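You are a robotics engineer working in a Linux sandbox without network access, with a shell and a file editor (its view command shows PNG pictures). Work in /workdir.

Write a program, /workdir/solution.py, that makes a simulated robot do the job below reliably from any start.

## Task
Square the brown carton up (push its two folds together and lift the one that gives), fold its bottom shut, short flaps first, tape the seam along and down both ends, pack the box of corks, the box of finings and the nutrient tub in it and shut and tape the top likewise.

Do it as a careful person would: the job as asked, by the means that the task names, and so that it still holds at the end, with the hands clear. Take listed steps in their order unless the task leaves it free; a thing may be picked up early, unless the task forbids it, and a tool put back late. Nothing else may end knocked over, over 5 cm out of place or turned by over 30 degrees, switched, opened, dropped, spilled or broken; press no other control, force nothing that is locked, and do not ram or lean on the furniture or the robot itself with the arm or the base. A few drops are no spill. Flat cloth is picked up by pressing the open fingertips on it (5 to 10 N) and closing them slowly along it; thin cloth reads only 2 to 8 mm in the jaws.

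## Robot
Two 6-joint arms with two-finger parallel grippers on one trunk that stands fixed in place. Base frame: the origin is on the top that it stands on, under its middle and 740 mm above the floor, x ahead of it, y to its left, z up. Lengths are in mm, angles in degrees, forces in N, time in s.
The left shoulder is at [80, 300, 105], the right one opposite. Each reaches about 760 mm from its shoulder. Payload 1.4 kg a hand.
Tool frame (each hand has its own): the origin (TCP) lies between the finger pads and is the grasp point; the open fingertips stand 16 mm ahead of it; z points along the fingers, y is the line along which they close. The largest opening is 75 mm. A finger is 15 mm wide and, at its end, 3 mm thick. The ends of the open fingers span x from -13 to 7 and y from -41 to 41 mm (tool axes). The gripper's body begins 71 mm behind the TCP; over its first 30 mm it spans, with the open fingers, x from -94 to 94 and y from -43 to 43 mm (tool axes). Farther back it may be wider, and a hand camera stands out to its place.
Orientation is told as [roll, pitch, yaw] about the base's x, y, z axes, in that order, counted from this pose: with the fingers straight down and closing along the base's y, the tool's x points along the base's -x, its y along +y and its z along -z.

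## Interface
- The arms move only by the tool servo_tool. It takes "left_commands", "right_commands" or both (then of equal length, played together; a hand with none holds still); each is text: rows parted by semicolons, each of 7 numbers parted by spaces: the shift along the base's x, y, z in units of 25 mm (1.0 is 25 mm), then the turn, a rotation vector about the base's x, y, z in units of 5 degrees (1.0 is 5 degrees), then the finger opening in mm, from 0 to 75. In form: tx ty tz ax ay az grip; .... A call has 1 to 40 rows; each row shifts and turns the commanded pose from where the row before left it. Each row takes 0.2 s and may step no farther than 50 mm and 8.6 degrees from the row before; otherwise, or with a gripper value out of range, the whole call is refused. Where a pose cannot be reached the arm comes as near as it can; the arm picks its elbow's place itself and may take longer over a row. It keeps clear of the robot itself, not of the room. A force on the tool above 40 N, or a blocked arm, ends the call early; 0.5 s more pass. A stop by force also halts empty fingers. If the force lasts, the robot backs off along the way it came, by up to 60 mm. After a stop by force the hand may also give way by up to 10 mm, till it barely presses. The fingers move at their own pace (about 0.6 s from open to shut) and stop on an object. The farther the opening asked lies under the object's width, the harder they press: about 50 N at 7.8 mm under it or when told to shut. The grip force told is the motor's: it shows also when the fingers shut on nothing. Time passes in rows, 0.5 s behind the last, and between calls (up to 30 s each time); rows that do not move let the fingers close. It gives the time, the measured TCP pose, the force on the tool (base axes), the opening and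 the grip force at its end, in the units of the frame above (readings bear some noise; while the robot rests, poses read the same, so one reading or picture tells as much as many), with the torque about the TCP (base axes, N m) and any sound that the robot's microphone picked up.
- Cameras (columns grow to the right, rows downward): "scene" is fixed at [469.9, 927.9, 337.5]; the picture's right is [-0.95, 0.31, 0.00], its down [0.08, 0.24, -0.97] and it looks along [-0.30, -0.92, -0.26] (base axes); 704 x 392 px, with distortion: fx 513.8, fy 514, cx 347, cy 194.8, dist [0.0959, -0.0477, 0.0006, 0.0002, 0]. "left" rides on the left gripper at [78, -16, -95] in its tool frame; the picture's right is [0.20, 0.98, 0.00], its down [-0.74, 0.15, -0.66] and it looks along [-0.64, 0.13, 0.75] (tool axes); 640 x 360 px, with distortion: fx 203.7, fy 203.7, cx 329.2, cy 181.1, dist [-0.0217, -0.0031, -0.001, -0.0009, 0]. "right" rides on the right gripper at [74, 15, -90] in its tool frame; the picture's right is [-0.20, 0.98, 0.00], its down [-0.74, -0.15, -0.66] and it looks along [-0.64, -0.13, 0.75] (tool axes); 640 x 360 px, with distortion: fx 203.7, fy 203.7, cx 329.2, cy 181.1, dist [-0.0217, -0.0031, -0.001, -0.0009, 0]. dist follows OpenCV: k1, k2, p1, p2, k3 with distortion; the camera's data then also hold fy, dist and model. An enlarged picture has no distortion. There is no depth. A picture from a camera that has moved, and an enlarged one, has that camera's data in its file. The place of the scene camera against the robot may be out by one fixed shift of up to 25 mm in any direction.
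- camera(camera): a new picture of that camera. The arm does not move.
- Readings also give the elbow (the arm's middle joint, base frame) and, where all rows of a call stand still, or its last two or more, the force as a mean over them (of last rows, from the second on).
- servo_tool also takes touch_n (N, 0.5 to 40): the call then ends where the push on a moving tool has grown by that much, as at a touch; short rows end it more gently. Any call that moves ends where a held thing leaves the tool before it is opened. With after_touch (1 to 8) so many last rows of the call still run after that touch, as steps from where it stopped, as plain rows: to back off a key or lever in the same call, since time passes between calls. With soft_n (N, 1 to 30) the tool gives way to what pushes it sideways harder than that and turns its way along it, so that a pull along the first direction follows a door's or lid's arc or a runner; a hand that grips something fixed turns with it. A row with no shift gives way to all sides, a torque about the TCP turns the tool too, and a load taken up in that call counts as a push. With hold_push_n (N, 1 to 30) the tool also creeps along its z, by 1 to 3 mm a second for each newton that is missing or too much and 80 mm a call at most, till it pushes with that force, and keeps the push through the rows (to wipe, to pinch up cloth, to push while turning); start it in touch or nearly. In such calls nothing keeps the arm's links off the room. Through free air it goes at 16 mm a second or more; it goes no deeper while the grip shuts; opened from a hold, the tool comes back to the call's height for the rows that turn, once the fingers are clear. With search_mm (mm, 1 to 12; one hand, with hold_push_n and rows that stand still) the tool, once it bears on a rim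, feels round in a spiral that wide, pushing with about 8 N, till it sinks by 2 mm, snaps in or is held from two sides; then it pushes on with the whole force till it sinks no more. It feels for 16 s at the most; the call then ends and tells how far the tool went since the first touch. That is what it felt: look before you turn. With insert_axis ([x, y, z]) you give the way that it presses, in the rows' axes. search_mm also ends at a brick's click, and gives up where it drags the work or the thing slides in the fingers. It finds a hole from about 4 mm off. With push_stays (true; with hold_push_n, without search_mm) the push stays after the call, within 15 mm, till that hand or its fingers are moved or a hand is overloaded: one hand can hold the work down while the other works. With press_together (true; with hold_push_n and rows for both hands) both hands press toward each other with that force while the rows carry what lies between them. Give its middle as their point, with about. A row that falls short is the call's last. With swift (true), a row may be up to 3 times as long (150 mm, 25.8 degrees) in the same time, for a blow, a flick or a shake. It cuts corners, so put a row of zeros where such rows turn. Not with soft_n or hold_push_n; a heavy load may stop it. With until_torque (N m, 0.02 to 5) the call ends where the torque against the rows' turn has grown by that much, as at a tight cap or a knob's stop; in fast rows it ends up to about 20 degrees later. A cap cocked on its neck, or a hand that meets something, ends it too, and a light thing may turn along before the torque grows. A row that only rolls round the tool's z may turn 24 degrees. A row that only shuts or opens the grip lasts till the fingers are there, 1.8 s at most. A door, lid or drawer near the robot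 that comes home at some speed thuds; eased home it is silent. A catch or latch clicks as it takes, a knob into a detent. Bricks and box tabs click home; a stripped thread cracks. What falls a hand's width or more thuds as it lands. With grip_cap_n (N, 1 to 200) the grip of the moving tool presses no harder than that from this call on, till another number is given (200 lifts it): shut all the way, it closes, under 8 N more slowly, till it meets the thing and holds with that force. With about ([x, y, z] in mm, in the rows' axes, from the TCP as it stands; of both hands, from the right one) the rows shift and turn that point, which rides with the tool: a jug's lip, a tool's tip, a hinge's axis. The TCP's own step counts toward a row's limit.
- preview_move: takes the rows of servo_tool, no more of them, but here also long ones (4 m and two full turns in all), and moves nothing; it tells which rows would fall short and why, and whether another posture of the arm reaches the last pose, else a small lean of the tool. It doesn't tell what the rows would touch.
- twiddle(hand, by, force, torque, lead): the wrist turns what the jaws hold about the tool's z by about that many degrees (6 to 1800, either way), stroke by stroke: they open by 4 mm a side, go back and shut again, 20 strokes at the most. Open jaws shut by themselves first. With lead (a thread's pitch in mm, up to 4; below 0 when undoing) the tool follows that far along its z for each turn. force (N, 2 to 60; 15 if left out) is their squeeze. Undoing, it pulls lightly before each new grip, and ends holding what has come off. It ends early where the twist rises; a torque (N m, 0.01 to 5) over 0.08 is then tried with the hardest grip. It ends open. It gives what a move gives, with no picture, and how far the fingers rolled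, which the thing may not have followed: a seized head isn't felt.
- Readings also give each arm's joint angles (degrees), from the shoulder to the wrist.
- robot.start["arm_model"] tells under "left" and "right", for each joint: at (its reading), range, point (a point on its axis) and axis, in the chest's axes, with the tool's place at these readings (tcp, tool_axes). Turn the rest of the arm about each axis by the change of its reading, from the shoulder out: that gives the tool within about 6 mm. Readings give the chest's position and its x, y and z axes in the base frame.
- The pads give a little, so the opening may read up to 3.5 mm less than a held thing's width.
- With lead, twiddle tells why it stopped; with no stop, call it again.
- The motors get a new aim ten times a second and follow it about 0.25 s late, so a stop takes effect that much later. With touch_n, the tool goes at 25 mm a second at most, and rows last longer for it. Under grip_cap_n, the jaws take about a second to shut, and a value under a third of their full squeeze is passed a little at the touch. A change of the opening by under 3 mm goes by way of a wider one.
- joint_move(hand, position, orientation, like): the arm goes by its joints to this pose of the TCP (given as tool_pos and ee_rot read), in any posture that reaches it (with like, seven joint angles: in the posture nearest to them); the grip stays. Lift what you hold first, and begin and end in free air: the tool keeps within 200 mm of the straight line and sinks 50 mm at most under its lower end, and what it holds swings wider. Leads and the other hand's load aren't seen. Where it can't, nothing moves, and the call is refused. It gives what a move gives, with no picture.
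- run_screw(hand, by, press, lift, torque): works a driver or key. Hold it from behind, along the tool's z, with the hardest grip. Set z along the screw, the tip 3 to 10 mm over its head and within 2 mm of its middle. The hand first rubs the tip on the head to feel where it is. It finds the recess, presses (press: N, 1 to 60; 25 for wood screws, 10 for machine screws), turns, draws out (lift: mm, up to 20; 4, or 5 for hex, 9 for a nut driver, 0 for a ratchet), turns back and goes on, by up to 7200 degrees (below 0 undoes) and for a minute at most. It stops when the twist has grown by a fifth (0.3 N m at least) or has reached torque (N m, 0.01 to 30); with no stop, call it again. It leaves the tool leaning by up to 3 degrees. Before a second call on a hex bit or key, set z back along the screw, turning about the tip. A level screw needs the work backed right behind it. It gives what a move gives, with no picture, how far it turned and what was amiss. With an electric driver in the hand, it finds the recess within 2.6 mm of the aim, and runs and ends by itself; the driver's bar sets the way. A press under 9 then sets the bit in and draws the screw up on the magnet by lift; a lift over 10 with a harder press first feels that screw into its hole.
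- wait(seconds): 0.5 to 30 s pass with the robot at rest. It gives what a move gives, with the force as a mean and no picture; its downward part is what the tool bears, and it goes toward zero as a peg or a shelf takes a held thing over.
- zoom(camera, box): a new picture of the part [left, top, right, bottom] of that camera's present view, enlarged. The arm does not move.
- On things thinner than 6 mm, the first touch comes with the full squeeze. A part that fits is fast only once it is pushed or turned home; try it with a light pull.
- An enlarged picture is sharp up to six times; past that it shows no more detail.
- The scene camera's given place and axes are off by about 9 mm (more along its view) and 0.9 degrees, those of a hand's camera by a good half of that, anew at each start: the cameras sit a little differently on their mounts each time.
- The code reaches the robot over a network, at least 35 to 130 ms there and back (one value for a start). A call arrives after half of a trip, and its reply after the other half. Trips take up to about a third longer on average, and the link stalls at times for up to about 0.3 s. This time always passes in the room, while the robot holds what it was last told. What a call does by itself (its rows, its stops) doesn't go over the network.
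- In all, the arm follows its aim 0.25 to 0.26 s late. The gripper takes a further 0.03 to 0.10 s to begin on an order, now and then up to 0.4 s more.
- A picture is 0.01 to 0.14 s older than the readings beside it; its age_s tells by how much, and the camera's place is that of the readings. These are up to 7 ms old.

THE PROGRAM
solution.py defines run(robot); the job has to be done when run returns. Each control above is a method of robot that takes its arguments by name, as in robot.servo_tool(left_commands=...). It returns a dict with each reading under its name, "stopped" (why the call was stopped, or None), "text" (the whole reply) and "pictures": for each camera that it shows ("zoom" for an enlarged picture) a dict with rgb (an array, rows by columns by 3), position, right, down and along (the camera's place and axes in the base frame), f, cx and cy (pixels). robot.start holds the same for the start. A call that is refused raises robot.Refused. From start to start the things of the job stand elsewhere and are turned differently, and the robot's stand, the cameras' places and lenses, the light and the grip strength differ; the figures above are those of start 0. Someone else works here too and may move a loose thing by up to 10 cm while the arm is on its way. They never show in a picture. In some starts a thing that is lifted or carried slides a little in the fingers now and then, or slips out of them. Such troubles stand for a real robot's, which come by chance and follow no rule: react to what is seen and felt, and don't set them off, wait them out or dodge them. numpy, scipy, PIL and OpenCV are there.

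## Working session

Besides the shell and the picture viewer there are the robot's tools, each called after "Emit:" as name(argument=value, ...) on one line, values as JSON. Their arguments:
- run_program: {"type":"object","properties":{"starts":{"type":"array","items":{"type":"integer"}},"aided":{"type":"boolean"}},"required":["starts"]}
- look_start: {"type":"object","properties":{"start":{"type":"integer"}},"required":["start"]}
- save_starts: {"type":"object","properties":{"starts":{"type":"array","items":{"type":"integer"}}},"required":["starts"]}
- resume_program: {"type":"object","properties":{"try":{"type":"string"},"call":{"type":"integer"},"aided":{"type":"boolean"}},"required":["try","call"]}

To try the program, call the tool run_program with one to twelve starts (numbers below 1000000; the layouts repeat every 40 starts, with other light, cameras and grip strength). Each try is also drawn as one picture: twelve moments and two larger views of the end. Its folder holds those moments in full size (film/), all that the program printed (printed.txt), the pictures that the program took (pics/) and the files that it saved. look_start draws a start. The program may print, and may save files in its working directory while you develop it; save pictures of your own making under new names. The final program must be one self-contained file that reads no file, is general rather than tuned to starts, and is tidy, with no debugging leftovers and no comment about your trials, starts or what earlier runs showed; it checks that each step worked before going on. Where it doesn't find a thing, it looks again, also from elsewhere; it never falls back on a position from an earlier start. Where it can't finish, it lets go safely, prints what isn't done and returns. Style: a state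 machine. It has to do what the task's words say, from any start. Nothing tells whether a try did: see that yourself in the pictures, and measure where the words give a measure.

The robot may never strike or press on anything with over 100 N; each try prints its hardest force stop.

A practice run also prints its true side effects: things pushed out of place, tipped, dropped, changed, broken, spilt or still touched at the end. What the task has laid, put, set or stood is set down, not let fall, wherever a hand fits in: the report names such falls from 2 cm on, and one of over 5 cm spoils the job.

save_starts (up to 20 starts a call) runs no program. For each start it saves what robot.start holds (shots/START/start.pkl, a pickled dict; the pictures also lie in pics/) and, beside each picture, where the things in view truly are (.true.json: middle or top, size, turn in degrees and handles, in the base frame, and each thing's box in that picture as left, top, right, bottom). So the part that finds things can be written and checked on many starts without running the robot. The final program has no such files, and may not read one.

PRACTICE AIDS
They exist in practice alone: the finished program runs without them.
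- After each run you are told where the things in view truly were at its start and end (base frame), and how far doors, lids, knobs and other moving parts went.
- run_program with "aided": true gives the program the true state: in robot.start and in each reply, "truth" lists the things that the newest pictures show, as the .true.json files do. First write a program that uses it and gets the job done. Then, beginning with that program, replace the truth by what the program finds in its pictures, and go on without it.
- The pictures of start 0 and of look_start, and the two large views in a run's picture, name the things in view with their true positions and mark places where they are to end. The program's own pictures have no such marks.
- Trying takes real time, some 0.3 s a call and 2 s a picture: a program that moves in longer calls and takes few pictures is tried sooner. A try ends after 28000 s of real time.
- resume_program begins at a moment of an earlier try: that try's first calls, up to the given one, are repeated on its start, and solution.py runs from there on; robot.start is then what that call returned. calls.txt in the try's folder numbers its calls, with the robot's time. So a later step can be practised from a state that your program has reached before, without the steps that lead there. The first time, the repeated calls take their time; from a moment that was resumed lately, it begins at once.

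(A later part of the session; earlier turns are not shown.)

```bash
                self.note_packed(name, 'end' if self.frame.local(self.items[name].centre)[0] < -45 else 'middle')
        return self.make_room

    # ---- Handling the three things ----

    def best_grasp(self, name, packing=False):
        """The way to take a thing from above that keeps farthest from its neighbours."""
        arm, box = self.right, self.items[name]
        upright = np.abs(box.R[2]).argmax()
        down = -box.R[:, upright] * np.sign(box.R[2, upright])
        across, along = sorted((k for k in range(3) if k != upright), key=lambda k: box.size[k])
        width, reach = box.size[across], max(0, box.size[along] / 2 - 26)
        round_top = name == TUB and upright == 2
        rise = 6 if name == TUB and not round_top else box.size[upright] / 2 - 5
        level = np.c_[np.cross(box.R[:, across], down), box.R[:, across], down]
        arm.grip = min(75, width + 22)
        grasps = []
        for turn, lean, sway, offset in itertools.product(
                range(0, 360, 15 if round_top else 180),
                (0,) if packing else (0, -12, 12, -24, 24, -34, 34),
                (0,) if packing or round_top else (0, -9, 9),
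                (reach,) if packing else {0, reach, -reach}):
            R = level @ rot_z(turn)
            goal = Goal(box.centre - R @ (offset, 0, rise), R @ rot_y(lean) @ rot_x(sway), arm.grip)
            q, margin = arm.joints_for(goal.p, goal.R)
            if margin > 4:
                gap = self.body.clearance(arm, q, (name,), table=False)[0]
                merit = (min(gap, 14) + .3 * min(margin, 12) - .15 * abs(lean) - .6 * abs(sway)
                         - .1 * abs(offset) - .01 * abs(q[5]))
                grasps.append(Grasp(merit, goal, width))
        return max(grasps, key=lambda grasp: grasp.merit, default=Grasp(-np.inf, None, width))

    def pick(self, name, packing=False):
        """Lifts a thing with the right hand. Returns how it lies in the tool frame."""
        body, arm = self.body, self.right
        before, grasp = self.items[name], self.best_grasp(name, packing)
        if grasp.goal is None:
            raise Trouble(f'the {name} is out of reach')
        body.move(arm, arm.above(grasp.goal._replace(grip=75), 70))
        match = fit_item(body.pictures(arm), name, before, (8, 8, 1, 2, 2, 6))
        in_place = match.score > .38 and norm(match.pose.centre - before.centre) < 20
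        box = match.pose if self.confirm(in_place, name) else before
        turn = box.R @ before.R.T
        goal = Goal(box.centre + turn @ (grasp.goal.p - before.centre), turn @ grasp.goal.R, grasp.goal.grip)
        body.go(right=arm.above(goal, 32), step=12)
        body.settle(arm)
        body.go(right=goal, step=8)
        self.expect_arrival([arm], 14, f'the fingers do not get round the {name}')
        p, R = arm.pose()
        body.go(right=Goal(grip=0), grip_cap_n=20)
        if abs(arm.width - grasp.width + 1) > 7:
            raise Trouble(f'the {name} is not in the fingers')
        held = Box((box.centre - p) @ R * (1, 0, 1), box.size, goal.R.T @ box.R)
        del body.obstacles[name]
        self.in_hand = name, held
        arm.held = [(*centre, grasp.width / 2 + 6) for centre in
                    held._replace(size=np.maximum(box.size - grasp.width, 0)).points()]
        body.go(right=arm.above(goal._replace(grip=0), 85), step=15)
        return held

    def parking_goal(self, name, held):
        """Where to set a held thing down: flat, in a row to the right of the working area."""
        arm = self.right
        axes = self.items[name].R
        upright = np.abs(axes[2]).argmax()
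        up = axes[:, upright] * np.sign(axes[2, upright])
        axes = Rotation.align_vectors([UP], [up])[0].as_matrix() @ axes
        long = axes[:, max((k for k in range(3) if k != upright), key=lambda k: held.size[k])]
        others = [box for other, box in self.items.items() if other != name]
        board_end = self.board.points()[:, 1].min()
        for y, x in itertools.product(np.arange(WORK_RIGHT - 32, min(WORK_RIGHT - 55, board_end - 65), -10),
                                      range(215, 450, 5)):
            options = []
            for turn in range(0, 360, 30 if name == TUB else 180):
                box = Box(vec(x, y, held.size[upright] / 2 - 2), held.size, rot_z(turn - bearing(long)) @ axes)
                edge = self.board._replace(size=self.board.size + 900 * UP).distance(box.points(3))
                if edge.max() < -8:
                    box = box._replace(centre=box.centre + BOARD_TOP * UP)
                elif edge.min() < 8:
                    continue
                if any(other.distance(box.points(5)).min() < 20 for other in others):
                    continue
                R = box.R @ held.R.T
                goal = Goal(box.centre - R @ held.centre, R)
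                q, margin = arm.joints_for(goal.p, R)
                if margin > 6 and self.body.clearance(arm, q, table=False)[0] > 10:
                    options.append((norm(q - arm.q), goal, box))
            if options:
                return min(options, key=lambda option: option[0])[1:]
        raise Trouble(f'there is no room to set the {name} aside')

    def set_aside(self):
        body, arm = self.body, self.right
        goal, box = self.parking_goal(*self.in_hand)
        body.move(arm, arm.above(goal, 85))
        body.go(right=[arm.above(goal, 20), goal], step=10, hold=1)
        body.go(right=Goal(grip=min(75, arm.width + 16)))
        arm.let_go()
        self.note_item(self.in_hand[0], box)
        body.go(right=arm.above(goal, 70), step=15)

    def make_room(self):
        in_the_way = [name for name, box in self.items.items() if box.centre[1] > WORK_RIGHT - 15
                      or box.points()[:, 1].max() > WORK_RIGHT + 15]
        if in_the_way:
            self.pick(max(in_the_way, key=lambda name: min(8, self.best_grasp(name).merit)))
            self.set_aside()
            return self.make_room
        return self.check_carton if self.gun.near(self.gun_place, 25, 12) else self.shift_gun

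    # ---- Handling the tape gun ----

    def measure_gun(self):
        """The gun may slide in the fingers, so the place of its roller is taken from a picture."""
        origin, R = self.gun_in_hand = fit_held_gun(self.body.pictures(self.left), self.left)
        self.left.contact = origin + R @ GUN_ROLLER

    def fetch_gun(self):
        body, arm = self.body, self.left
        body.move(arm, arm.above(Goal(self.gun(*GUN_GRASP), tool(self.gun.yaw + 180, 90), 75), 110))
        score, (x, y, yaw) = fit_level(SHAPES[GUN], body.pictures(arm), self.gun, 16)
        if self.confirm(score > .42, GUN):
            self.note_gun(Frame((x, y, GUN_HEIGHT), yaw))
        goal = Goal(self.gun(*GUN_GRASP), tool(self.gun.yaw + 180, 90), 56)
        body.go(left=arm.above(goal, 45), step=15)
        body.settle(arm)
        body.go(left=goal, step=10)
        body.go(left=Goal(grip=0))
        if abs(arm.width - GUN_HANDLE) > 6:
            raise Trouble('the tape gun is not in the fingers')
        arm.mass, arm.mass_centre, arm.held = GUN_MASS, vec(50, 0, 0), GUN_BALLS
        self.gun_in_hand = (self.gun.origin - goal.p) @ goal.R, goal.R.T @ self.gun.R
        del body.obstacles[GUN]
        body.go(left=arm.above(goal._replace(grip=0), 100), step=15)
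        self.measure_gun()

    def lay_gun(self):
        body, arm = self.body, self.left
        R = self.gun_place.R @ self.gun_in_hand[1].T
        goal = Goal(self.gun_place.origin - R @ self.gun_in_hand[0], R)
        body.move(arm, arm.above(goal, 80))
        body.go(left=goal, step=10, hold=1)
        arm.let_go()
        body.go(left=goal)
        body.go(left=Goal(grip=56))
        self.note_gun(self.gun_place)
        body.go(left=arm.above(goal, 100))

    def shift_gun(self):
        self.fetch_gun()
        self.lay_gun()
        self.locate_gun()
        return self.make_room

    # ---- Choosing the next step from what the carton looks like ----

    def check_carton(self):
        self.locate_carton(self.body.arms)
        frame, opening, flaps = self.carton
        if opening < 10 and not frame.near(SQUARING, 14, 4):
            return self.drag
        if opening < 78:
            return self.square_up
        self.tick_off('squaring the carton up')
        if self.carton.lies:
            return self.stand_up
        if min(flaps.left, flaps.right) > 68:
            return self.check_tape
        if max(flaps.left, flaps.right) > 30:
            return self.fold_longs
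        if self.carton.upright:
            place, state = PACKING, self.pack if self.items else self.fold_top_shorts
        elif min(flaps.near, flaps.far) < self.least_fold:
            place, state = CROSSWISE, self.fold_bottom_shorts
        else:
            place, state = LENGTHWISE, self.fold_longs
        if frame.near(place, 22, 8):
            return state
        self.note_carton(self.carton, self.carton._replace(frame=place))
        return self.slide_carton

    # ---- Squaring the carton up ----

    def drag(self):
        """Slides the flat carton toward its place under a fingertip of each hand."""
        body, start = self.body, self.frame
        turn = np.clip(wrap(SQUARING.yaw - start.yaw), -50, 50)
        middle, end = Frame(start(0, WIDTH / 2, 0), start.yaw), Frame(SQUARING(0, WIDTH / 2, 0), start.yaw + turn)
        across = rot_z(-start.yaw - turn / 2) @ (0, 1, 0)
        spot = across * min(145, 95 / max(abs(across[0]), .1))

        def place(share, side):
            return middle.toward(end, share)(*spot * side)

        def hands(share, height=0, press=0, pull=0, extra=(ZERO, ZERO)):
            return [arm.leaning(place(share, arm.side) + more + (9 + height) * UP, tool(-25 * arm.side, 85),
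                                FINGERTIP, 0,
                                pull * unit(place(share + .01, arm.side) - place(share, arm.side)) - press * UP)
                    for arm, more in zip(body.arms, extra)]

        self.approach_carton(*hands(0, 50))
        self.note_carton(self.carton, self.carton.at(*end(0, -WIDTH / 2, 0)[:2], end.yaw))
        body.go_both([hands(0), hands(0, 0, 6)], step=15)
        grips = [arm.where() - place(0, arm.side) for arm in body.arms]
        body.go_both([hands(share, 0, 6, 2.5) for share in (.1, .25, .5, .75, 1)], step=14, hold=1)
        lags = [(place(1, arm.side) + grip - arm.where()) * (1, 1, 0) for arm, grip in zip(body.arms, grips)]
        body.go(*hands(1, 0, 6, 2.5, np.clip(lags, -25, 25)), step=8, hold=1)
        rests = [(arm.where() - place(1, arm.side)) * (1, 1, 0) for arm in body.arms]
        body.go_both([hands(1, height, extra=rests) for height in (0, 15, 70)], step=14)
        return self.check_carton

    def square_up(self):
        """Pushes the folds together, lifts the one that gives, and bends it past square."""
        body, (carton, opening, _) = self.body, self.carton
        stop = tool(min(carton.yaw + 90, 102), 31, 90)

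        def pusher(angle, force=0, gap=0, rise=0):
            y, z = 121 + WIDTH * cos(angle) + 2 * sin(angle) + gap, 142 * sin(angle) - 4 + rise
            pitch = np.interp(angle, (45, 65, 90), (58, 50, 45))
            return tip(carton(0, y, z), tool(carton.yaw - 90, pitch), 60, carton.along(0, -force, 0))

        def hands(angle, force):
            return pusher(angle, force), tip(carton(0, -116, 0), stop, 0, carton.along(0, .9 * force, -3))

        self.approach_carton(pusher(opening, 0, 7, 50), tip(carton(0, -130, 50), stop, 0))
        self.note_carton(self.carton, self.carton._replace(opening=87))
        body.go(pusher(opening, 0, 8, 2), tip(carton(0, -125, -1), stop), step=12, hold=1)
        for angle, force in ((2, 3), (2.5, 10), (3, 17), (4.5, 23), (7, 25), (12, 24), (18, 18), (28, 11),
                             (45, 6)):
            if angle > opening - 1:
                body.go(*hands(angle, force if opening < 10 else 5), step=6)
        self.expect_arrival(body.arms, 35, 'the carton does not open')
        body.go_both([hands(angle, 3) for angle in (max(65, opening), 90, 115, 133)], step=10)
        body.wait(5)
        body.go(left=[pusher(angle) for angle in (115, 100, 85, 70)],
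                right=[tip(carton(0, -116, 0), stop)] * 3 + [tip(carton(0, -145, 40), stop)], step=15)
        return self.check_carton

    def pinch_flap(self, goal):
        self.body.settle(self.left)
        self.body.go(left=goal, step=12, hold=1)
        self.body.go(left=Goal(grip=0))
        if not 1 < self.left.width < 9:
            raise Trouble('the flap is not in the fingers')

    def stand_up(self):
        """Takes the tube by its upper bottom flap and stands it on its top flaps."""
        body, arm, (carton, opening, _) = self.body, self.left, self.carton
        p = carton(112, 32 + WIDTH * cos(opening), WIDTH * sin(opening) + 6)
        for slant in range(55, 71, 5):
            R = tool(carton.yaw + 180 + slant, 0, -90)
            if abs(arm.inverse(p, R)[4]) < 72:
                break
        self.approach_carton(Goal(p + carton.along(42, 10, 0), R, 44), RESTS['right'])
        self.pinch_flap(Goal(p, R))
        self.note_carton(self.carton, Carton(CROSSWISE, 90, OPEN))
        end, way = CROSSWISE(-32, -77, 62), []
        for share in np.linspace(0, 1, 10):
            place, tilt = p + (end - p) * share, 90 * share
            place[2] = BOARD_TOP + 8 + 239 * sin(tilt) + (p[2] - BOARD_TOP) * cos(tilt)
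            yaw = carton.yaw + wrap(CROSSWISE.yaw + 90 - carton.yaw) * share
            way.append(Goal(place, rot_z(yaw) @ rot_y(-tilt) @ carton.R.T @ R))
        arm.mass = .09
        body.go(left=way, step=15, turn_step=5)
        arm.let_go()
        body.go(left=Goal(end), step=5)
        body.go(left=Goal(grip=44))
        body.go(left=Goal(CROSSWISE(-60, -77, 108), tool(CROSSWISE.yaw, 18)))
        return self.check_carton

    def slide_carton(self):
        """Turns and slides the standing carton by a long flap."""
        body, start, end = self.body, self.frame, self.destination.frame
        self.approach_carton(Goal(start(-50, 77, 110), tool(start.yaw, 22), 50), RESTS['right'])
        self.pinch_flap(Goal(start(-20, 77, 60), tool(start.yaw, 30)))
        frames = [start.toward(end, share) for share in np.linspace(0, 1, 9)]
        body.go(left=[Goal(frame(-20, 77, 62), tool(frame.yaw, 30)) for frame in frames],
                step=12, turn_step=4, hold=1)
        body.go(left=Goal(grip=40))
        body.go(left=Goal(end(-40, 77, 105), tool(end.yaw, 18)))
        return self.check_carton

    # ---- Folding the flaps ----

    def fold_bottom_shorts(self):
        """Bends both short flaps so far in that they spring back to level."""
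        body, carton = self.body, self.frame

        def hands(x, z, pitch):
            return (tip(carton(-x, 0, z), tool(carton.yaw + 10, pitch), 0),
                    tip(carton(x, 0, z), tool(carton.yaw + 155, pitch), 0))

        self.approach_carton(*hands(140, 62, 40))
        body.go_both([hands(*point) for point in (
            (118, 60, 40), (100, 56, 42), (80, 45, 45), (65, 20, 48), (62, -5, 50), (66, -28, 55),
            (82, -48, 62), (103 + 6 * min(self.bends, 3), -50, 66))], step=10)
        body.wait(10)
        body.go_both([hands(66, -20, 55), hands(90, 50, 42), hands(150, 70, 35)], step=15)
        self.bends += 1
        self.least_fold = 85 - self.bends
        return self.check_carton

    def on_far_flap(self, angle, force, gap=0, radius=55):
        """The goal that has the left hand pull the far flap when that is folded by an angle."""
        carton, out = self.frame, vec(cos(angle), 0, sin(angle))
        place = vec(LENGTH / 2 - radius * sin(angle), 10, radius * cos(angle)) + (10 + gap) * out
        return self.left.leaning(carton(*place), tool(carton.yaw - 12, 68), FINGERTIP, 0,
                                 -force * carton.along(*out))

    def fold_top_shorts(self):
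        """The things inside keep the near flap from being bent over, so the right hand stays on it."""
        body, carton = self.body, self.frame

        def on_near_flap(angle, force, gap=0):
            out = vec(-cos(angle), 0, sin(angle))
            place = vec(42 * sin(angle) - LENGTH / 2, -22, 42 * cos(angle)) + (8 + gap) * out
            return tip(carton(*place), tool(carton.yaw + 25, 30), 0, -force * carton.along(*out))

        self.approach_carton(self.on_far_flap(0, 0, 12, 100), on_near_flap(0, 0, 20))
        body.go(left=self.on_far_flap(0, 0, 22), step=12)
        flaps, self.bends = self.carton.flaps, 0
        for angle in (0, 10, 20, 35, 50, 65, 80, 95, 110):
            far, near = (np.clip(1 + .2 * (angle - rest), 0, 4) for rest in (flaps.far, flaps.near))
            body.go(self.on_far_flap(angle, far), on_near_flap(angle, 1.2 * near), step=8, hold=1)
        self.right.contact = vec(7, 0, -20)
        body.go(right=Goal(force=-15 * UP))
        return self.bend_far_flap

    def bend_far_flap(self):
        body, hook = self.body, self.on_far_flap
        if self.bends:
            body.move(self.left, hook(90, 0, 90))
            body.go(left=[hook(80, 0, 20), hook(90, 2), hook(110, 4)], step=10)
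        body.go(left=[hook(angle, 4 + self.bends) for angle in (125, 140, 153)], step=5, hold=1)
        body.wait(8)
        body.go(left=[hook(125, 2), hook(95, 0), hook(90, 0, 30), hook(90, 0, 90)], step=15)
        self.bends += 1
        self.locate_carton([self.left], FAR_EYES)
        return self.bend_far_flap if self.carton.flaps.far < 84 and self.bends < 3 else self.fold_longs

    def on_long_flap(self, arm, x, angle, force=None, gap=0, radius=64):
        """The goal that has a hand push the long flap on its side when that is folded by an angle."""
        carton, rest = self.frame, np.clip(getattr(self.carton.flaps, arm.name) - 5, 0, 75)
        if force is None:
            force = np.clip(1 + .3 * (angle - rest), 0, 4 + .04 * angle)
        angle = max(angle, rest)
        y = WIDTH / 2 - radius * sin(angle) + (4 + gap) * cos(angle)
        z = radius * cos(angle) + (8 + gap) * sin(angle)
        push = -force * carton.along(0, arm.side * cos(angle), sin(angle))
        if arm is self.left:
            return tip(carton(x, y + 3, z), tool(carton.yaw - 58, 21), 0, push)
        return tip(carton(x, -y - 26, z), tool(carton.yaw + 45, 33), 60, push)

    def fold_longs(self):
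        return self.fold_top_longs if self.carton.upright else self.fold_bottom_longs

    def fold_bottom_longs(self):
        body, left, right = self.body, self.left, self.right

        def hands(angle, force=None, gap=0):
            return (self.on_long_flap(left, 30, angle, force, gap),
                    self.on_long_flap(right, 55, angle, force, gap))

        self.approach_carton(*hands(0, 0, 25))
        right.contact = vec(0, 31, 12)
        self.least_fold = 180       # should the long flaps catch, the short ones are bent again
        body.go_both([hands(angle) for angle in FOLDING[:5]], step=4)
        self.expect_arrival(body.arms, 22, 'the long flaps catch on the short ones')
        body.go_both([hands(angle) for angle in FOLDING[5:]] + [hands(90, 9)], step=4, hold=1)
        body.wait(3)
        body.go(left=tip(self.frame(15, 45, 8), left.R, 0, -9 * UP), step=8, hold=1)
        return self.hold_shut

    def fold_top_longs(self):
        """The left flap goes first and holds the near one down; each hand steadies the carton in turn."""
        body, left, right, carton = self.body, self.left, self.right, self.frame
        body.move(left, self.on_long_flap(left, -25, 0, 0, 25))
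        body.go(left=[self.on_long_flap(left, -25, angle, radius=64 - .15 * angle) for angle in FOLDING]
                + [self.on_long_flap(left, -25, 90, 10, radius=50)], step=4, hold=1)
        self.expect_arrival([left], 25, 'the left flap does not go down')
        body.wait(1.5)
        if right.force.any():
            body.go(right=[Goal(), tip(carton(-80, -22, 25), right.R), tip(carton(-135, -40, 40), right.R)],
                    step=12)
        right.contact = vec(0, 31, 12)
        body.move(right, self.on_long_flap(right, -3, 0, 0, 25))
        pushes = [self.on_long_flap(right, -3, angle) for angle in FOLDING] + [self.on_long_flap(right, -3, 90, 9)]
        body.go([Goal(force=goal.force * (-1, -1, 0) - 8 * UP) for goal in pushes], pushes, step=4, hold=1)
        body.wait(5)
        return self.hold_shut

    def hold_shut(self):
        """The open right hand takes over both long flaps, and the left hand leaves."""
        body, left, right, carton = self.body, self.left, self.right, self.frame
        self.expect_arrival(body.arms, 25, 'the long flaps do not go down')
        right.contact = PAD
        R, x = tool(carton.yaw + 62, 35), carton.local(left.where())[0]
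        body.go(right=[tip(carton(60, -45, 18), right.R), tip(carton(64, 0, 22), R, 75, -2 * UP),
                       tip(carton(64, 0, 8), R, 75, -4 * UP), tip(carton(64, 0, 8), R, 75, -13 * UP)],
                step=8, hold=1)
        body.go(left=[Goal(), tip(carton(x, 45, 25), left.R), tip(carton(x, 130, 50), left.R)], step=12)
        self.note_carton(self.carton._replace(flaps=SHUT))
        return self.check_shut

    def check_shut(self):
        self.locate_carton([self.left])
        if min(self.carton.flaps.left, self.carton.flaps.right) < 68:
            raise Trouble('a long flap has sprung up again')
        self.note_carton(self.carton._replace(flaps=SHUT))
        self.tick_off(f'folding the {self.upper_side} shut')
        return self.take_gun

    # ---- Taping ----

    def take_gun(self):
        self.fetch_gun()
        self.roller = Roller(self.body, Frame(self.frame(0, 0, 3), self.frame.yaw))
        self.body.move(self.left, self.roller.goal(vec(-150, 0, 40), 20))
        return self.tape_near_end

    def tape_near_end(self):
        body, roller = self.body, self.roller
        body.go(right=Goal(force=-19 * UP))
        body.go(left=roller.goal(vec(-144, 0, -50), 20), step=12)
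        self.measure_gun()
        roller.to(-140, -56, 20, within=4)
        roller.to(-128, -56, 20)
        roller.to(-123, -56, 20, push=3)
        for z in (-56, -43, -29, -16):
            roller.to(-122, z, 20, push=6)
        self.measure_gun()
        roller.find_wall(-123, roller.to(-122, -12, 20, push=2))
        roller.to(-123, -2, 20, push=1.5)
        roller.to(-122, 11, 20, within=4)
        roller.to(-113, 15, 20, within=5)
        roller.to(-104, 15, 20, within=5)
        return self.tape_seam

    def tape_seam(self):
        """Once the roller bears on the seam, the right hand moves over to the carton's edge."""
        body, roller, top = self.body, self.roller, self.roller.top
        roller.to(-103, 9, 20, press=3)
        roller.to(-100, 9, 20, press=7)
        roller.to(-88, 9, 20, press=8)
        roller.to(-76, 9, 20, press=8)
        roller.ease(-72, 9, 16, press=4)
        lifted, beside = tool(top.yaw + 62, 28), tool(top.yaw + 80, 28)
        body.go(right=[tip(top(64, 0, 3), lifted), tip(top(70, -10, 25), lifted)], step=8, hold=2)
        body.go(right=[tip(top(50, -55, 25), beside, 60), tip(top(30, -58, 2), beside),
                       tip(top(30, -58, 0), beside, 60, -14 * UP)], step=10, hold=2)
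        for x in range(-58, 100, 25):
            roller.to(x, 9, 20 + .2 * max(x, 0), press=8, within=12)
        self.measure_gun()
        roller.to(100, 9, 46, press=7, within=6)
        roller.ease(106, 12, 52)
        return self.tape_far_end

    def tape_far_end(self):
        """Rolls the tape down the far end, and tips the gun till its blade cuts."""
        body, roller = self.body, self.roller
        body.go(right=Goal(force=-20 * UP))
        roller.to(122, 11, 56, within=6)
        roller.to(131, 1, 56, within=5)
        roller.to(129, -12, 56, within=4)
        roller.find_wall(123, roller.to(123, -12, 56, push=-3))
        for z in (-13, -27, -41, -54, -64):
            roller.to(122, z, 56, push=-7.5)
        body.last_sound = ''
        for lean in (48, 42, 36):
            roller.to(122, -62, lean, push=-7, within=14)
            if body.last_sound == 'snap':
                break
        roller.ease(126, -62, lean)
        body.go(left=[roller.goal(vec(153, 0, -50), lean), roller.goal(vec(156, 20, 38), 22)], step=12)
        self.tapings += 1
        return self.return_gun

    def return_gun(self):
        top, R = self.roller.top, self.right.R
        self.body.go(right=[Goal(), tip(top(30, -58, 25), R), tip(top(10, -150, 40), R)], step=12)
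        if self.carton.upright:
            self.gun_place = self.gun_home
        self.measure_gun()
        self.lay_gun()
        return self.check_tape

    def check_tape(self):
        views = self.locate_carton(self.body.arms, END_EYES)
        bare = bare_spots(views, self.frame)
        if bare:
            bare = bare_spots(views + self.locate_carton(self.body.arms, OTHER_END_EYES), self.frame)
        if not bare:
            self.tick_off(f'taping the {self.upper_side}')
        elif self.tapings < MOST_TAPINGS:
            print(f'The {self.upper_side} lacks tape at {bare} spots.')
            return self.fold_longs
        elif bare > 3:
            return None
        self.note_carton(self.carton._replace(flaps=SHUT))
        return self.check_gun if self.carton.upright else self.turn_over

    def check_gun(self):
        self.locate_gun()
        if not self.gun.near(self.gun_home, 25, 12):
            return self.shift_gun
        self.tick_off('putting the tape gun back')
        return None

    # ---- Turning over and packing ----

    def turn_over(self):
        """Lifts the carton between the hands; the right one rolls it over, the left is the pivot."""
        body = self.body
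        start = Frame(self.frame(0, 0, -55), self.frame.yaw)
        aloft, end = Frame((335, 40, 205), -8), Frame(PACKING(8, 0, -45), PACKING.yaw)

        def hands(frame, roll, force=7, gap=0, rise=0, heading=0, pitch=0):
            slope = 30 + pitch / 5
            return (tip(frame(0, 79 + gap + 7 * sin(slope), rise), tool(-75, slope), 0,
                        frame.along(0, -force, 0)),
                    tip(frame(0, -79 - gap - 26 * sin(pitch), rise), tool(frame.yaw + 90 + heading, pitch, roll),
                        50, frame.along(0, force, 0)))

        askew = dict(heading=-17, pitch=6)
        self.approach_carton(*hands(start, -90, 0, 25, **askew))
        self.note_carton(self.carton, Carton(PACKING, 90, OPEN))
        self.tapings = 0
        body.go_both([hands(start, -90, 0, **askew), hands(start, -90, **askew)], step=8, hold=1)
        self.expect_arrival(body.arms, 20, 'the carton is not between the hands')
        body.go_both([hands(start, -90, rise=20, **askew), hands(aloft, -90)], step=10, turn_step=4, hold=1)
        body.go_both([hands(aloft, roll) for roll in range(-60, 91, 30)], hold=1)
        body.go_both([hands(Frame(end(5, 0, 50), 2), 90, pitch=20), hands(end, 90, pitch=26)], step=10, hold=1)
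        body.go_both([hands(end, 90, 0, pitch=26), hands(end, 90, 0, 30, 20, -10, 26)], step=10)
        return self.check_carton

    def note_packed(self, name, berth):
        self.packed[name] = berth
        del self.items[name]
        self.body.obstacles.pop(name, None)
        self.tick_off(f'packing the {name}')

    def pack(self):
        body, arm, carton = self.body, self.right, self.frame
        tub_lies = TUB in self.items and abs(self.items[TUB].R[2, 2]) < .7
        name = next(name for name in ((FININGS, CORKS, TUB) if tub_lies else (TUB, CORKS, FININGS))
                    if name in self.items)
        body.move(self.left, RESTS['left'])
        held = self.pick(name, packing=True)
        berth = ('left' if name == CORKS else 'end' if 'end' not in self.packed.values()
                 else 'middle' if arm.width < 42 else 'right')
        depth, forward = held.points()[:, 2].max(), held.points()[:, 0].max() if name != TUB else 25
        way = [arm.leaning(carton(-35, 0, FLAP + 35 + depth - held.centre[2]), tool(carton.yaw, 90), held.centre)]
        for x, y, z, tilt in BERTHS[berth]:
            lowest = FLOOR + 1 + depth * cos(tilt) + arm.width / 2 * abs(sin(tilt))
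            place = carton(max(x, forward - 103), y, max(z, lowest) - UPRIGHT_RIM)
            way.append(arm.leaning(place, carton.R @ rot_x(tilt) @ tool(0, 90)))
        body.move(arm, way[0])
        self.confirm(carton_stays(body.pictures(*body.arms), self.carton), CARTON)
        body.go(right=way[1:], step=15, turn_step=4, hold=1)
        self.expect_arrival([arm], 28, f'the {name} does not go down into the carton')
        body.go(right=Goal(grip=min(75, arm.width + (20 if berth == 'left' else 13))))
        arm.let_go()
        body.go(right=way[-2::-1], step=20, turn_step=5)
        if name not in contents(self.look_inside(), carton):
            raise Trouble(f'the {name} is not to be seen in the carton')
        self.note_packed(name, berth)
        return self.pack if self.items else self.check_carton


def run(robot):
    Job(robot).run()
''')
E
cat > t.py <<'E'
from ed import sub
sub('p/5_job.py',("SIDE_EYES = {","""OTHER_END_EYES = {'left': (vec(600, 220, 200), vec(70, 170, 260)),
                  'right': (vec(600, -130, 220), vec(260, -120, 380))}
FAR_EYES = {'left': (vec(400, 150, 340), vec(540, 170, 270))}
SIDE_EYES = {"""))
sub('p/4_sight.py',("def fit_item(name, views, box","def fit_item(views, name, box"),("fit_item(name, near, box","fit_item(near, name, box"),("def find_item(name, views, board):","def find_item(views, name, floors):"),("def fit_held_gun(arm, views)","def fit_held_gun(views, arm)"),
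("        places[board.distance(places + UP) < 0] += BOARD_TOP * UP\n","        for floor in floors:\n            places[floor.distance(places + UP) < 0, 2] = floor.size[2]\n"))
sub('dev/dev.py',("_pictures=Body.pictures","def shot(job)",'''_vinit=View.__init__
def vinit(v,*a):
    _vinit(v,*a); v.truth=D.last; v.n=D.n; v.state=D.state; D.views.append(v)
View.__init__=vinit
def _spy(name,fmt):
    f=globals()[name]
    def g(*a,**k):
        t=time.time(); r=f(*a,**k); log('    #',name,fmt(r,*a,**k),'s%.2f'%D.score,'%ds'%(time.time()-t)); return r
    globals()[name]=g
_sure=sure
def sure(m,l,n): D.score=m.score; return _sure(m,l,n)
D.score=0
def _fc(r,views,**k):
    for v in views: v.found=r.frame
    return '(%s) y%.1f o%d f(%s)'%(I(r.frame.origin),r.frame.yaw,r.opening,I(r.flaps))
if 'STOP' in globals():
    _spy('find_carton',_fc); _spy('find_flat',_fc); _spy('find_gun',lambda r,*a:'(%s) y%.1f'%(I(r.origin),r.yaw))
    _spy('find_item',lambda r,v,name,*a,**k:'%s (%s) y%d t%d'%(name,I(r.centre),bearing(r.R[:,0]),np.degrees(np.arccos(min(1,abs(r.R[2,2]))))))
    _spy('fit_held_gun',lambda r,*a:I(r[0]+r[1]@GUN_ROLLER)); _spy('bare_spots',lambda r,*a:r); _spy('contents',lambda r,*a:r); _spy('carton_stays',lambda r,*a:r)
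'''),("job.body.obstacles['carton'].centre-c","job.body.obstacles['destination'].centre-c"),
("s.heard[7:],w)","' '.join(l[7:] for l in D.r.get('text','').split('\\n') if l.startswith('heard')),w)"),
("'face','look','to','ease')","'face','to','ease','approach_carton','pinch_flap')"),
("            if name!='carton' and g<3 and f.f_code.co_name not in ('pick','fetch_gun'): w+=' HIT!%s %s %d'%(a.name[0],name,g)\n","""            if name not in('carton','destination') and g<3 and f.f_code.co_name not in ('pick','fetch_gun','settle','set_aside','lay_gun'): w+=' HIT!%s %s %d'%(a.name[0],name,g)
        g=(Box(a.shoulder+a.errors[BASE_SHIFT]+(5,0,-45),vec(110,90,170),np.eye(3)).distance(B)-r)[:,11:].min()
        if g<25: w+=' OWN!%s %d'%(a.name[0],g)
"""),
("    if D.state.startswith('check') or D.state in ('take_gun','return_gun','finish','fold_top_longs'): shot(s)","    if D.state.startswith('check') or D.state in ('recover','seek_gun','return_gun','fold_top_longs'): shot(s)"),
("    if D.state==STOP or len(D.entered)>MAXSTATES: return None\n    return _enter(s,state)\n","    if D.state==STOP or len(D.entered)>MAXSTATES or s.troubles>MAXTROUBLES: raise KeyboardInterrupt\n    return _enter(s,state)\n"),
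("    try:\n        state=first","    flush()",'''    if RESUME: job.survey=lambda: first
    try: job.run()
    except KeyboardInterrupt: print('STOPPED at',D.state)
    except Exception as e:
        log('CRASH!',traceback.format_exc()[-1200:]); print('CRASH in',D.state,repr(e)); D.state+='!'; shot(job)
'''),
("def run(robot):\n","def run(robot):\n    global print\n    import builtins\n    def print(*a): builtins.print(*a); log('PRINT!',*a)\n"))
sub('build.py',("MAXSTATES=%s\\n","MAXSTATES=%s; MAXTROUBLES=%s\\n"),("o.get('max',60),res","o.get('max',100),o.get('troubles',6),res"))
E
python3 t.py; cat > dry.py <<'E'
# kinematic dry run of solution.py on a start: arms go exactly where told, things are where expected
import os,pickle,sys,json
sys.path.insert(0,'/workdir'); os.chdir('/workdir'); from tr import things
s=sys.argv[1]; T={k.replace('brown carton ',''):v for k,v in things(s).items()}
src=open('/workdir/solution.py').read(); os.makedirs('/tmp/dry%s'%s,exist_ok=True); os.chdir('/tmp/dry%s'%s); open('log.txt','w'); exec(compile(src,'/workdir/solution.py','exec'))
st=pickle.load(open('/workdir/shots/%s/start.pkl'%s,'rb')); st.update(text='',stopped=None)
class Fake:
    Refused=KeyError; start=st
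    def __getattr__(s,n): return lambda **k: st
def read(a,r,_read=Arm.read):
    if not hasattr(a,'q'): return _read(a,r)
    a.measured=a.q
    if a.grip>0: a.width=a.grip
    elif not a.held:
        a.width=2; j=D.job
        for n,b in j.items.items():
            if b.distance(a.p)<3: a.width=b.size[np.abs(a.R[:,1]@b.R).argmax()] if n!=TUB else 50
        if norm(j.gun(*GUN_GRASP)-a.p)<9: a.width=22
Arm.read=read; calibrate=lambda *a: True; flush=keep=lambda:0; Body.pictures=lambda *a:[]
class V: truth=T
T.setdefault('packing board',dict(centre=[335,-13,6],size=[860,330,12],yaw=89)); bc=T['packing board']['centre']
T.setdefault('red tape gun',dict(centre=[bc[0],bc[1]+313,41],yaw=-176))
for n in ITEMS: T.setdefault(n,dict(centre=[170,bc[1]-300,40],yaw=80,tilt=0))
rng=np.random.default_rng(int(s)); J=float(sys.argv[2]) if len(sys.argv)>2 else 0
jit=lambda F: Frame(F.origin+J*vec(*rng.uniform(-10,10,2),0),F.yaw+J*rng.uniform(-4,4))
find_board=lambda v: Truth().board([V]); find_item=lambda v,name,floors: Truth().item(name,[V]); find_gun=lambda v: D.job.gun or Truth().gun([V])
find_flat=lambda v: Carton(*Truth().lying([V]),OPEN); fit_item=lambda v,n,b,d: Match(1,b); fit_level=lambda s,v,f,r: Match(1,(*f.origin[:2],f.yaw))
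fit_held_gun=lambda v,a: D.job.gun_in_hand; carton_stays=lambda *a: True; contents=lambda *a: ITEMS; bare_spots=lambda *a: 0
def find_carton(v,frames):
    c=D.job.destination
    if D.entered[-2]=='fold_bottom_shorts' or D.state=='bend_far_flap': c=c._replace(flaps=SHORTS_IN)
    return c._replace(frame=jit(c.frame)) if D.state=='check_carton' else c
if os.path.exists('/workdir/seen/%s.pkl'%s): SEEN=loads(open('/workdir/seen/%s.pkl'%s,'rb').read()); find_item=lambda v,name,floors: SEEN[name]
import builtins
run(Fake()); L=open('log.txt').read().split('\n')
builtins.print(s,'calls',D.n,D.state,'; '.join(l.split()[1]+l.split('|')[1].rstrip() for l in L if '!' in l and '|' in l)[:1500])
if 'CRASH' in ''.join(L[-6:]): builtins.print('\n'.join(L[-14:]))
E
./build.py && OMP_NUM_THREADS=1 python3 dry.py 4; cat /tmp/ev2.txt
```

```text
Traceback (most recent call last):
  File "/workdir/solution.py", line 2078, in run
    try: job.run()
         ~~~~~~~^^
  File "/workdir/solution.py", line 1194, in run
    state = self.enter(state)
  File "/workdir/solution.py", line 2029, in enter
    keep(); D.entered.append(D.state); log('==',D.n,D.state,'t=%d'%D.t,'real %d'%(time.time()-D.t0))
                                       ~~~^^^^^^^^^^^^^^^^^^^^^^^^^^^^^^^^^^^^^^^^^^^^^^^^^^^^^^^^^^
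  File "/workdir/solution.py", line 1935, in log
    with open('log.txt','a') as f: print(*a,file=f)
                                   ~~~~~^^^^^^^^^^^
TypeError: print() got an unexpected keyword argument 'file'

During handling of the above exception, another exception occurred:

Traceback (most recent call last):
  File "/workdir/dry.py", line 35, in <module>
    run(Fake()); L=open('log.txt').read().split('\n')
    ~~~^^^^^^^^
  File "/workdir/solution.py", line 2081, in run
    log('CRASH!',traceback.format_exc()[-1200:]); print('CRASH in',D.state,repr(e)); D.state+='!'; shot(job)
    ~~~^^^^^^^^^^^^^^^^^^^^^^^^^^^^^^^^^^^^^^^^^
  File "/workdir/solution.py", line 1935, in log
    with open('log.txt','a') as f: print(*a,file=f)
                                   ~~~~~^^^^^^^^^^^
TypeError: print() got an unexpected keyword argument 'file'
```

```bash
cd /workdir && ls && wc -l p/* dev/* && cat /tmp/ev2.txt | tail -50
```

```text
__pycache__
build.py
cal.json
cal1.py
cal2.py
cal3.py
dev
dry.py
ed.py
ends.py
ev1.py
ev2.py
info.pkl
kin.py
last.sh
lib.py
m11.pkl
m2.pkl
m3.pkl
mk.sh
mont.py
ortho.py
p
pics
runs
shots
solution.py
src
start0
t.py
t2.py
tips.py
tr.py
x11.pkl
x2.pkl
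x3.pkl
   134 p/1_geometry.py
   380 p/2_arms.py
   205 p/3_cameras.py
   361 p/4_sight.py
   843 p/5_job.py
   155 dev/dev.py
     8 dev/x_poster.py
  2086 total
1    b(4 1|-0.5|2 1 1 1|1) 0.40 5s b(4 -1|-0.7|2 2 1 1|1) 0.41 5s b(3 -2|0.2|1 1 1 0|-1) 0.45 5s
3    b(2 0|-0.6|2 1 0 3|2) 0.31 5s b(3 -1|-1.0|3 2 1 1|1) 0.36 5s b(2 0|0.1|0 2 2 -1|-1) 0.37 5s
34   b(2 -1|-0.1|2 3 0 2|1) 0.41 4s b(4 -1|-0.2|2 2 1 1|1) 0.39 4s b(2 -1|0.5|1 3 1 0|-1) 0.46 4s
125  b(4 -1|-0.5|1 3 1 -1|0) 0.41 5s b(4 -1|-1.0|3 1 0 0|0) 0.45 4s b(3 -2|0.1|2 1 1 -1|-1) 0.48 4s u(2 -1|0.2|2 3 0 15|1) 0.43 3s t(4 -1|0.1|10 -90 15 15|0) 0.41 4s bare0 u(2 -1|0.3|1 0 0 1|3) 0.42 4s u(2 -1|-0.0|1 2 0 1|3) 0.40 4s u(3 -1|0.1|2 15 -1 9|3) 0.55 3s t(3 0|-0.0|-19 -3 -14 6|3) 0.49 4s bare0
256  b(4 0|-0.4|2 2 1 2|1) 0.35 4s b(4 0|-0.3|2 1 1 -1|1) 0.37 4s b(2 -1|0.2|1 2 1 0|-1) 0.43 4s u(2 -1|0.8|1 15 -1 15|1) 0.45 3s t(3 -1|0.2|10 0 -8 -3|0) 0.41 5s bare0 u(3 0|-0.1|2 2 0 -1|3) 0.41 5s u(3 -1|0.5|1 2 0 0|2) 0.41 5s u(1 0|0.8|1 15 -1 15|1) 0.62 3s
307  b(3 -1|-0.4|1 3 1 1|0) 0.41 5s b(4 0|-1.1|3 1 -1 0|1) 0.46 5s b(3 -1|-0.1|3 2 1 -1|-1) 0.41 5s u(1 -1|0.1|2 3 0 15|1) 0.41 3s t(3 1|0.2|11 -90 14 15|0) 0.41 5s bare0 u(2 0|-0.1|1 1 1 1|3) 0.44 5s u(3 0|0.0|1 2 1 1|2) 0.41 5s u(3 0|0.2|2 12 0 6|1) 0.58 3s t(2 0|0.1|-17 9 -15 6|2) 0.49 4s bare0
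356  b(3 1|-0.4|3 1 0 2|1) 0.40 5s b(4 0|-1.0|3 1 0 0|0) 0.40 5s b(4 -1|-0.3|1 3 1 0|0) 0.41 5s u(2 0|0.5|2 12 -1 15|1) 0.44 3s t(4 -1|0.2|10 -91 14 15|0) 0.39 5s bare0 u(3 0|0.2|1 2 0 0|3) 0.40 5s u(2 0|0.4|1 1 1 -1|3) 0.40 5s u(2 1|0.5|1 15 -5 15|2) 0.60 3s t(3 -1|0.3|-16 9 -14 -3|3) 0.49 5s bare0
84   b(3 -1|-0.2|1 3 0 0|1) 0.39 5s b(4 0|-0.9|2 2 -1 0|0) 0.40 5s b(3 -1|0.6|2 2 0 0|-1) 0.40 5s u(1 -1|0.9|2 15 1 15|1) 0.40 3s t(3 0|0.6|11 -90 15 15|0) 0.37 5s bare0 u(2 -1|0.3|2 2 0 0|2) 0.37 5s u(1 -1|0.2|1 1 1 3|4) 0.37 5s u(1 -1|0.4|2 12 -1 6|3) 0.53 3s t(3 -1|0.4|-16 3 -14 0|3) 0.50 5s bare0
```

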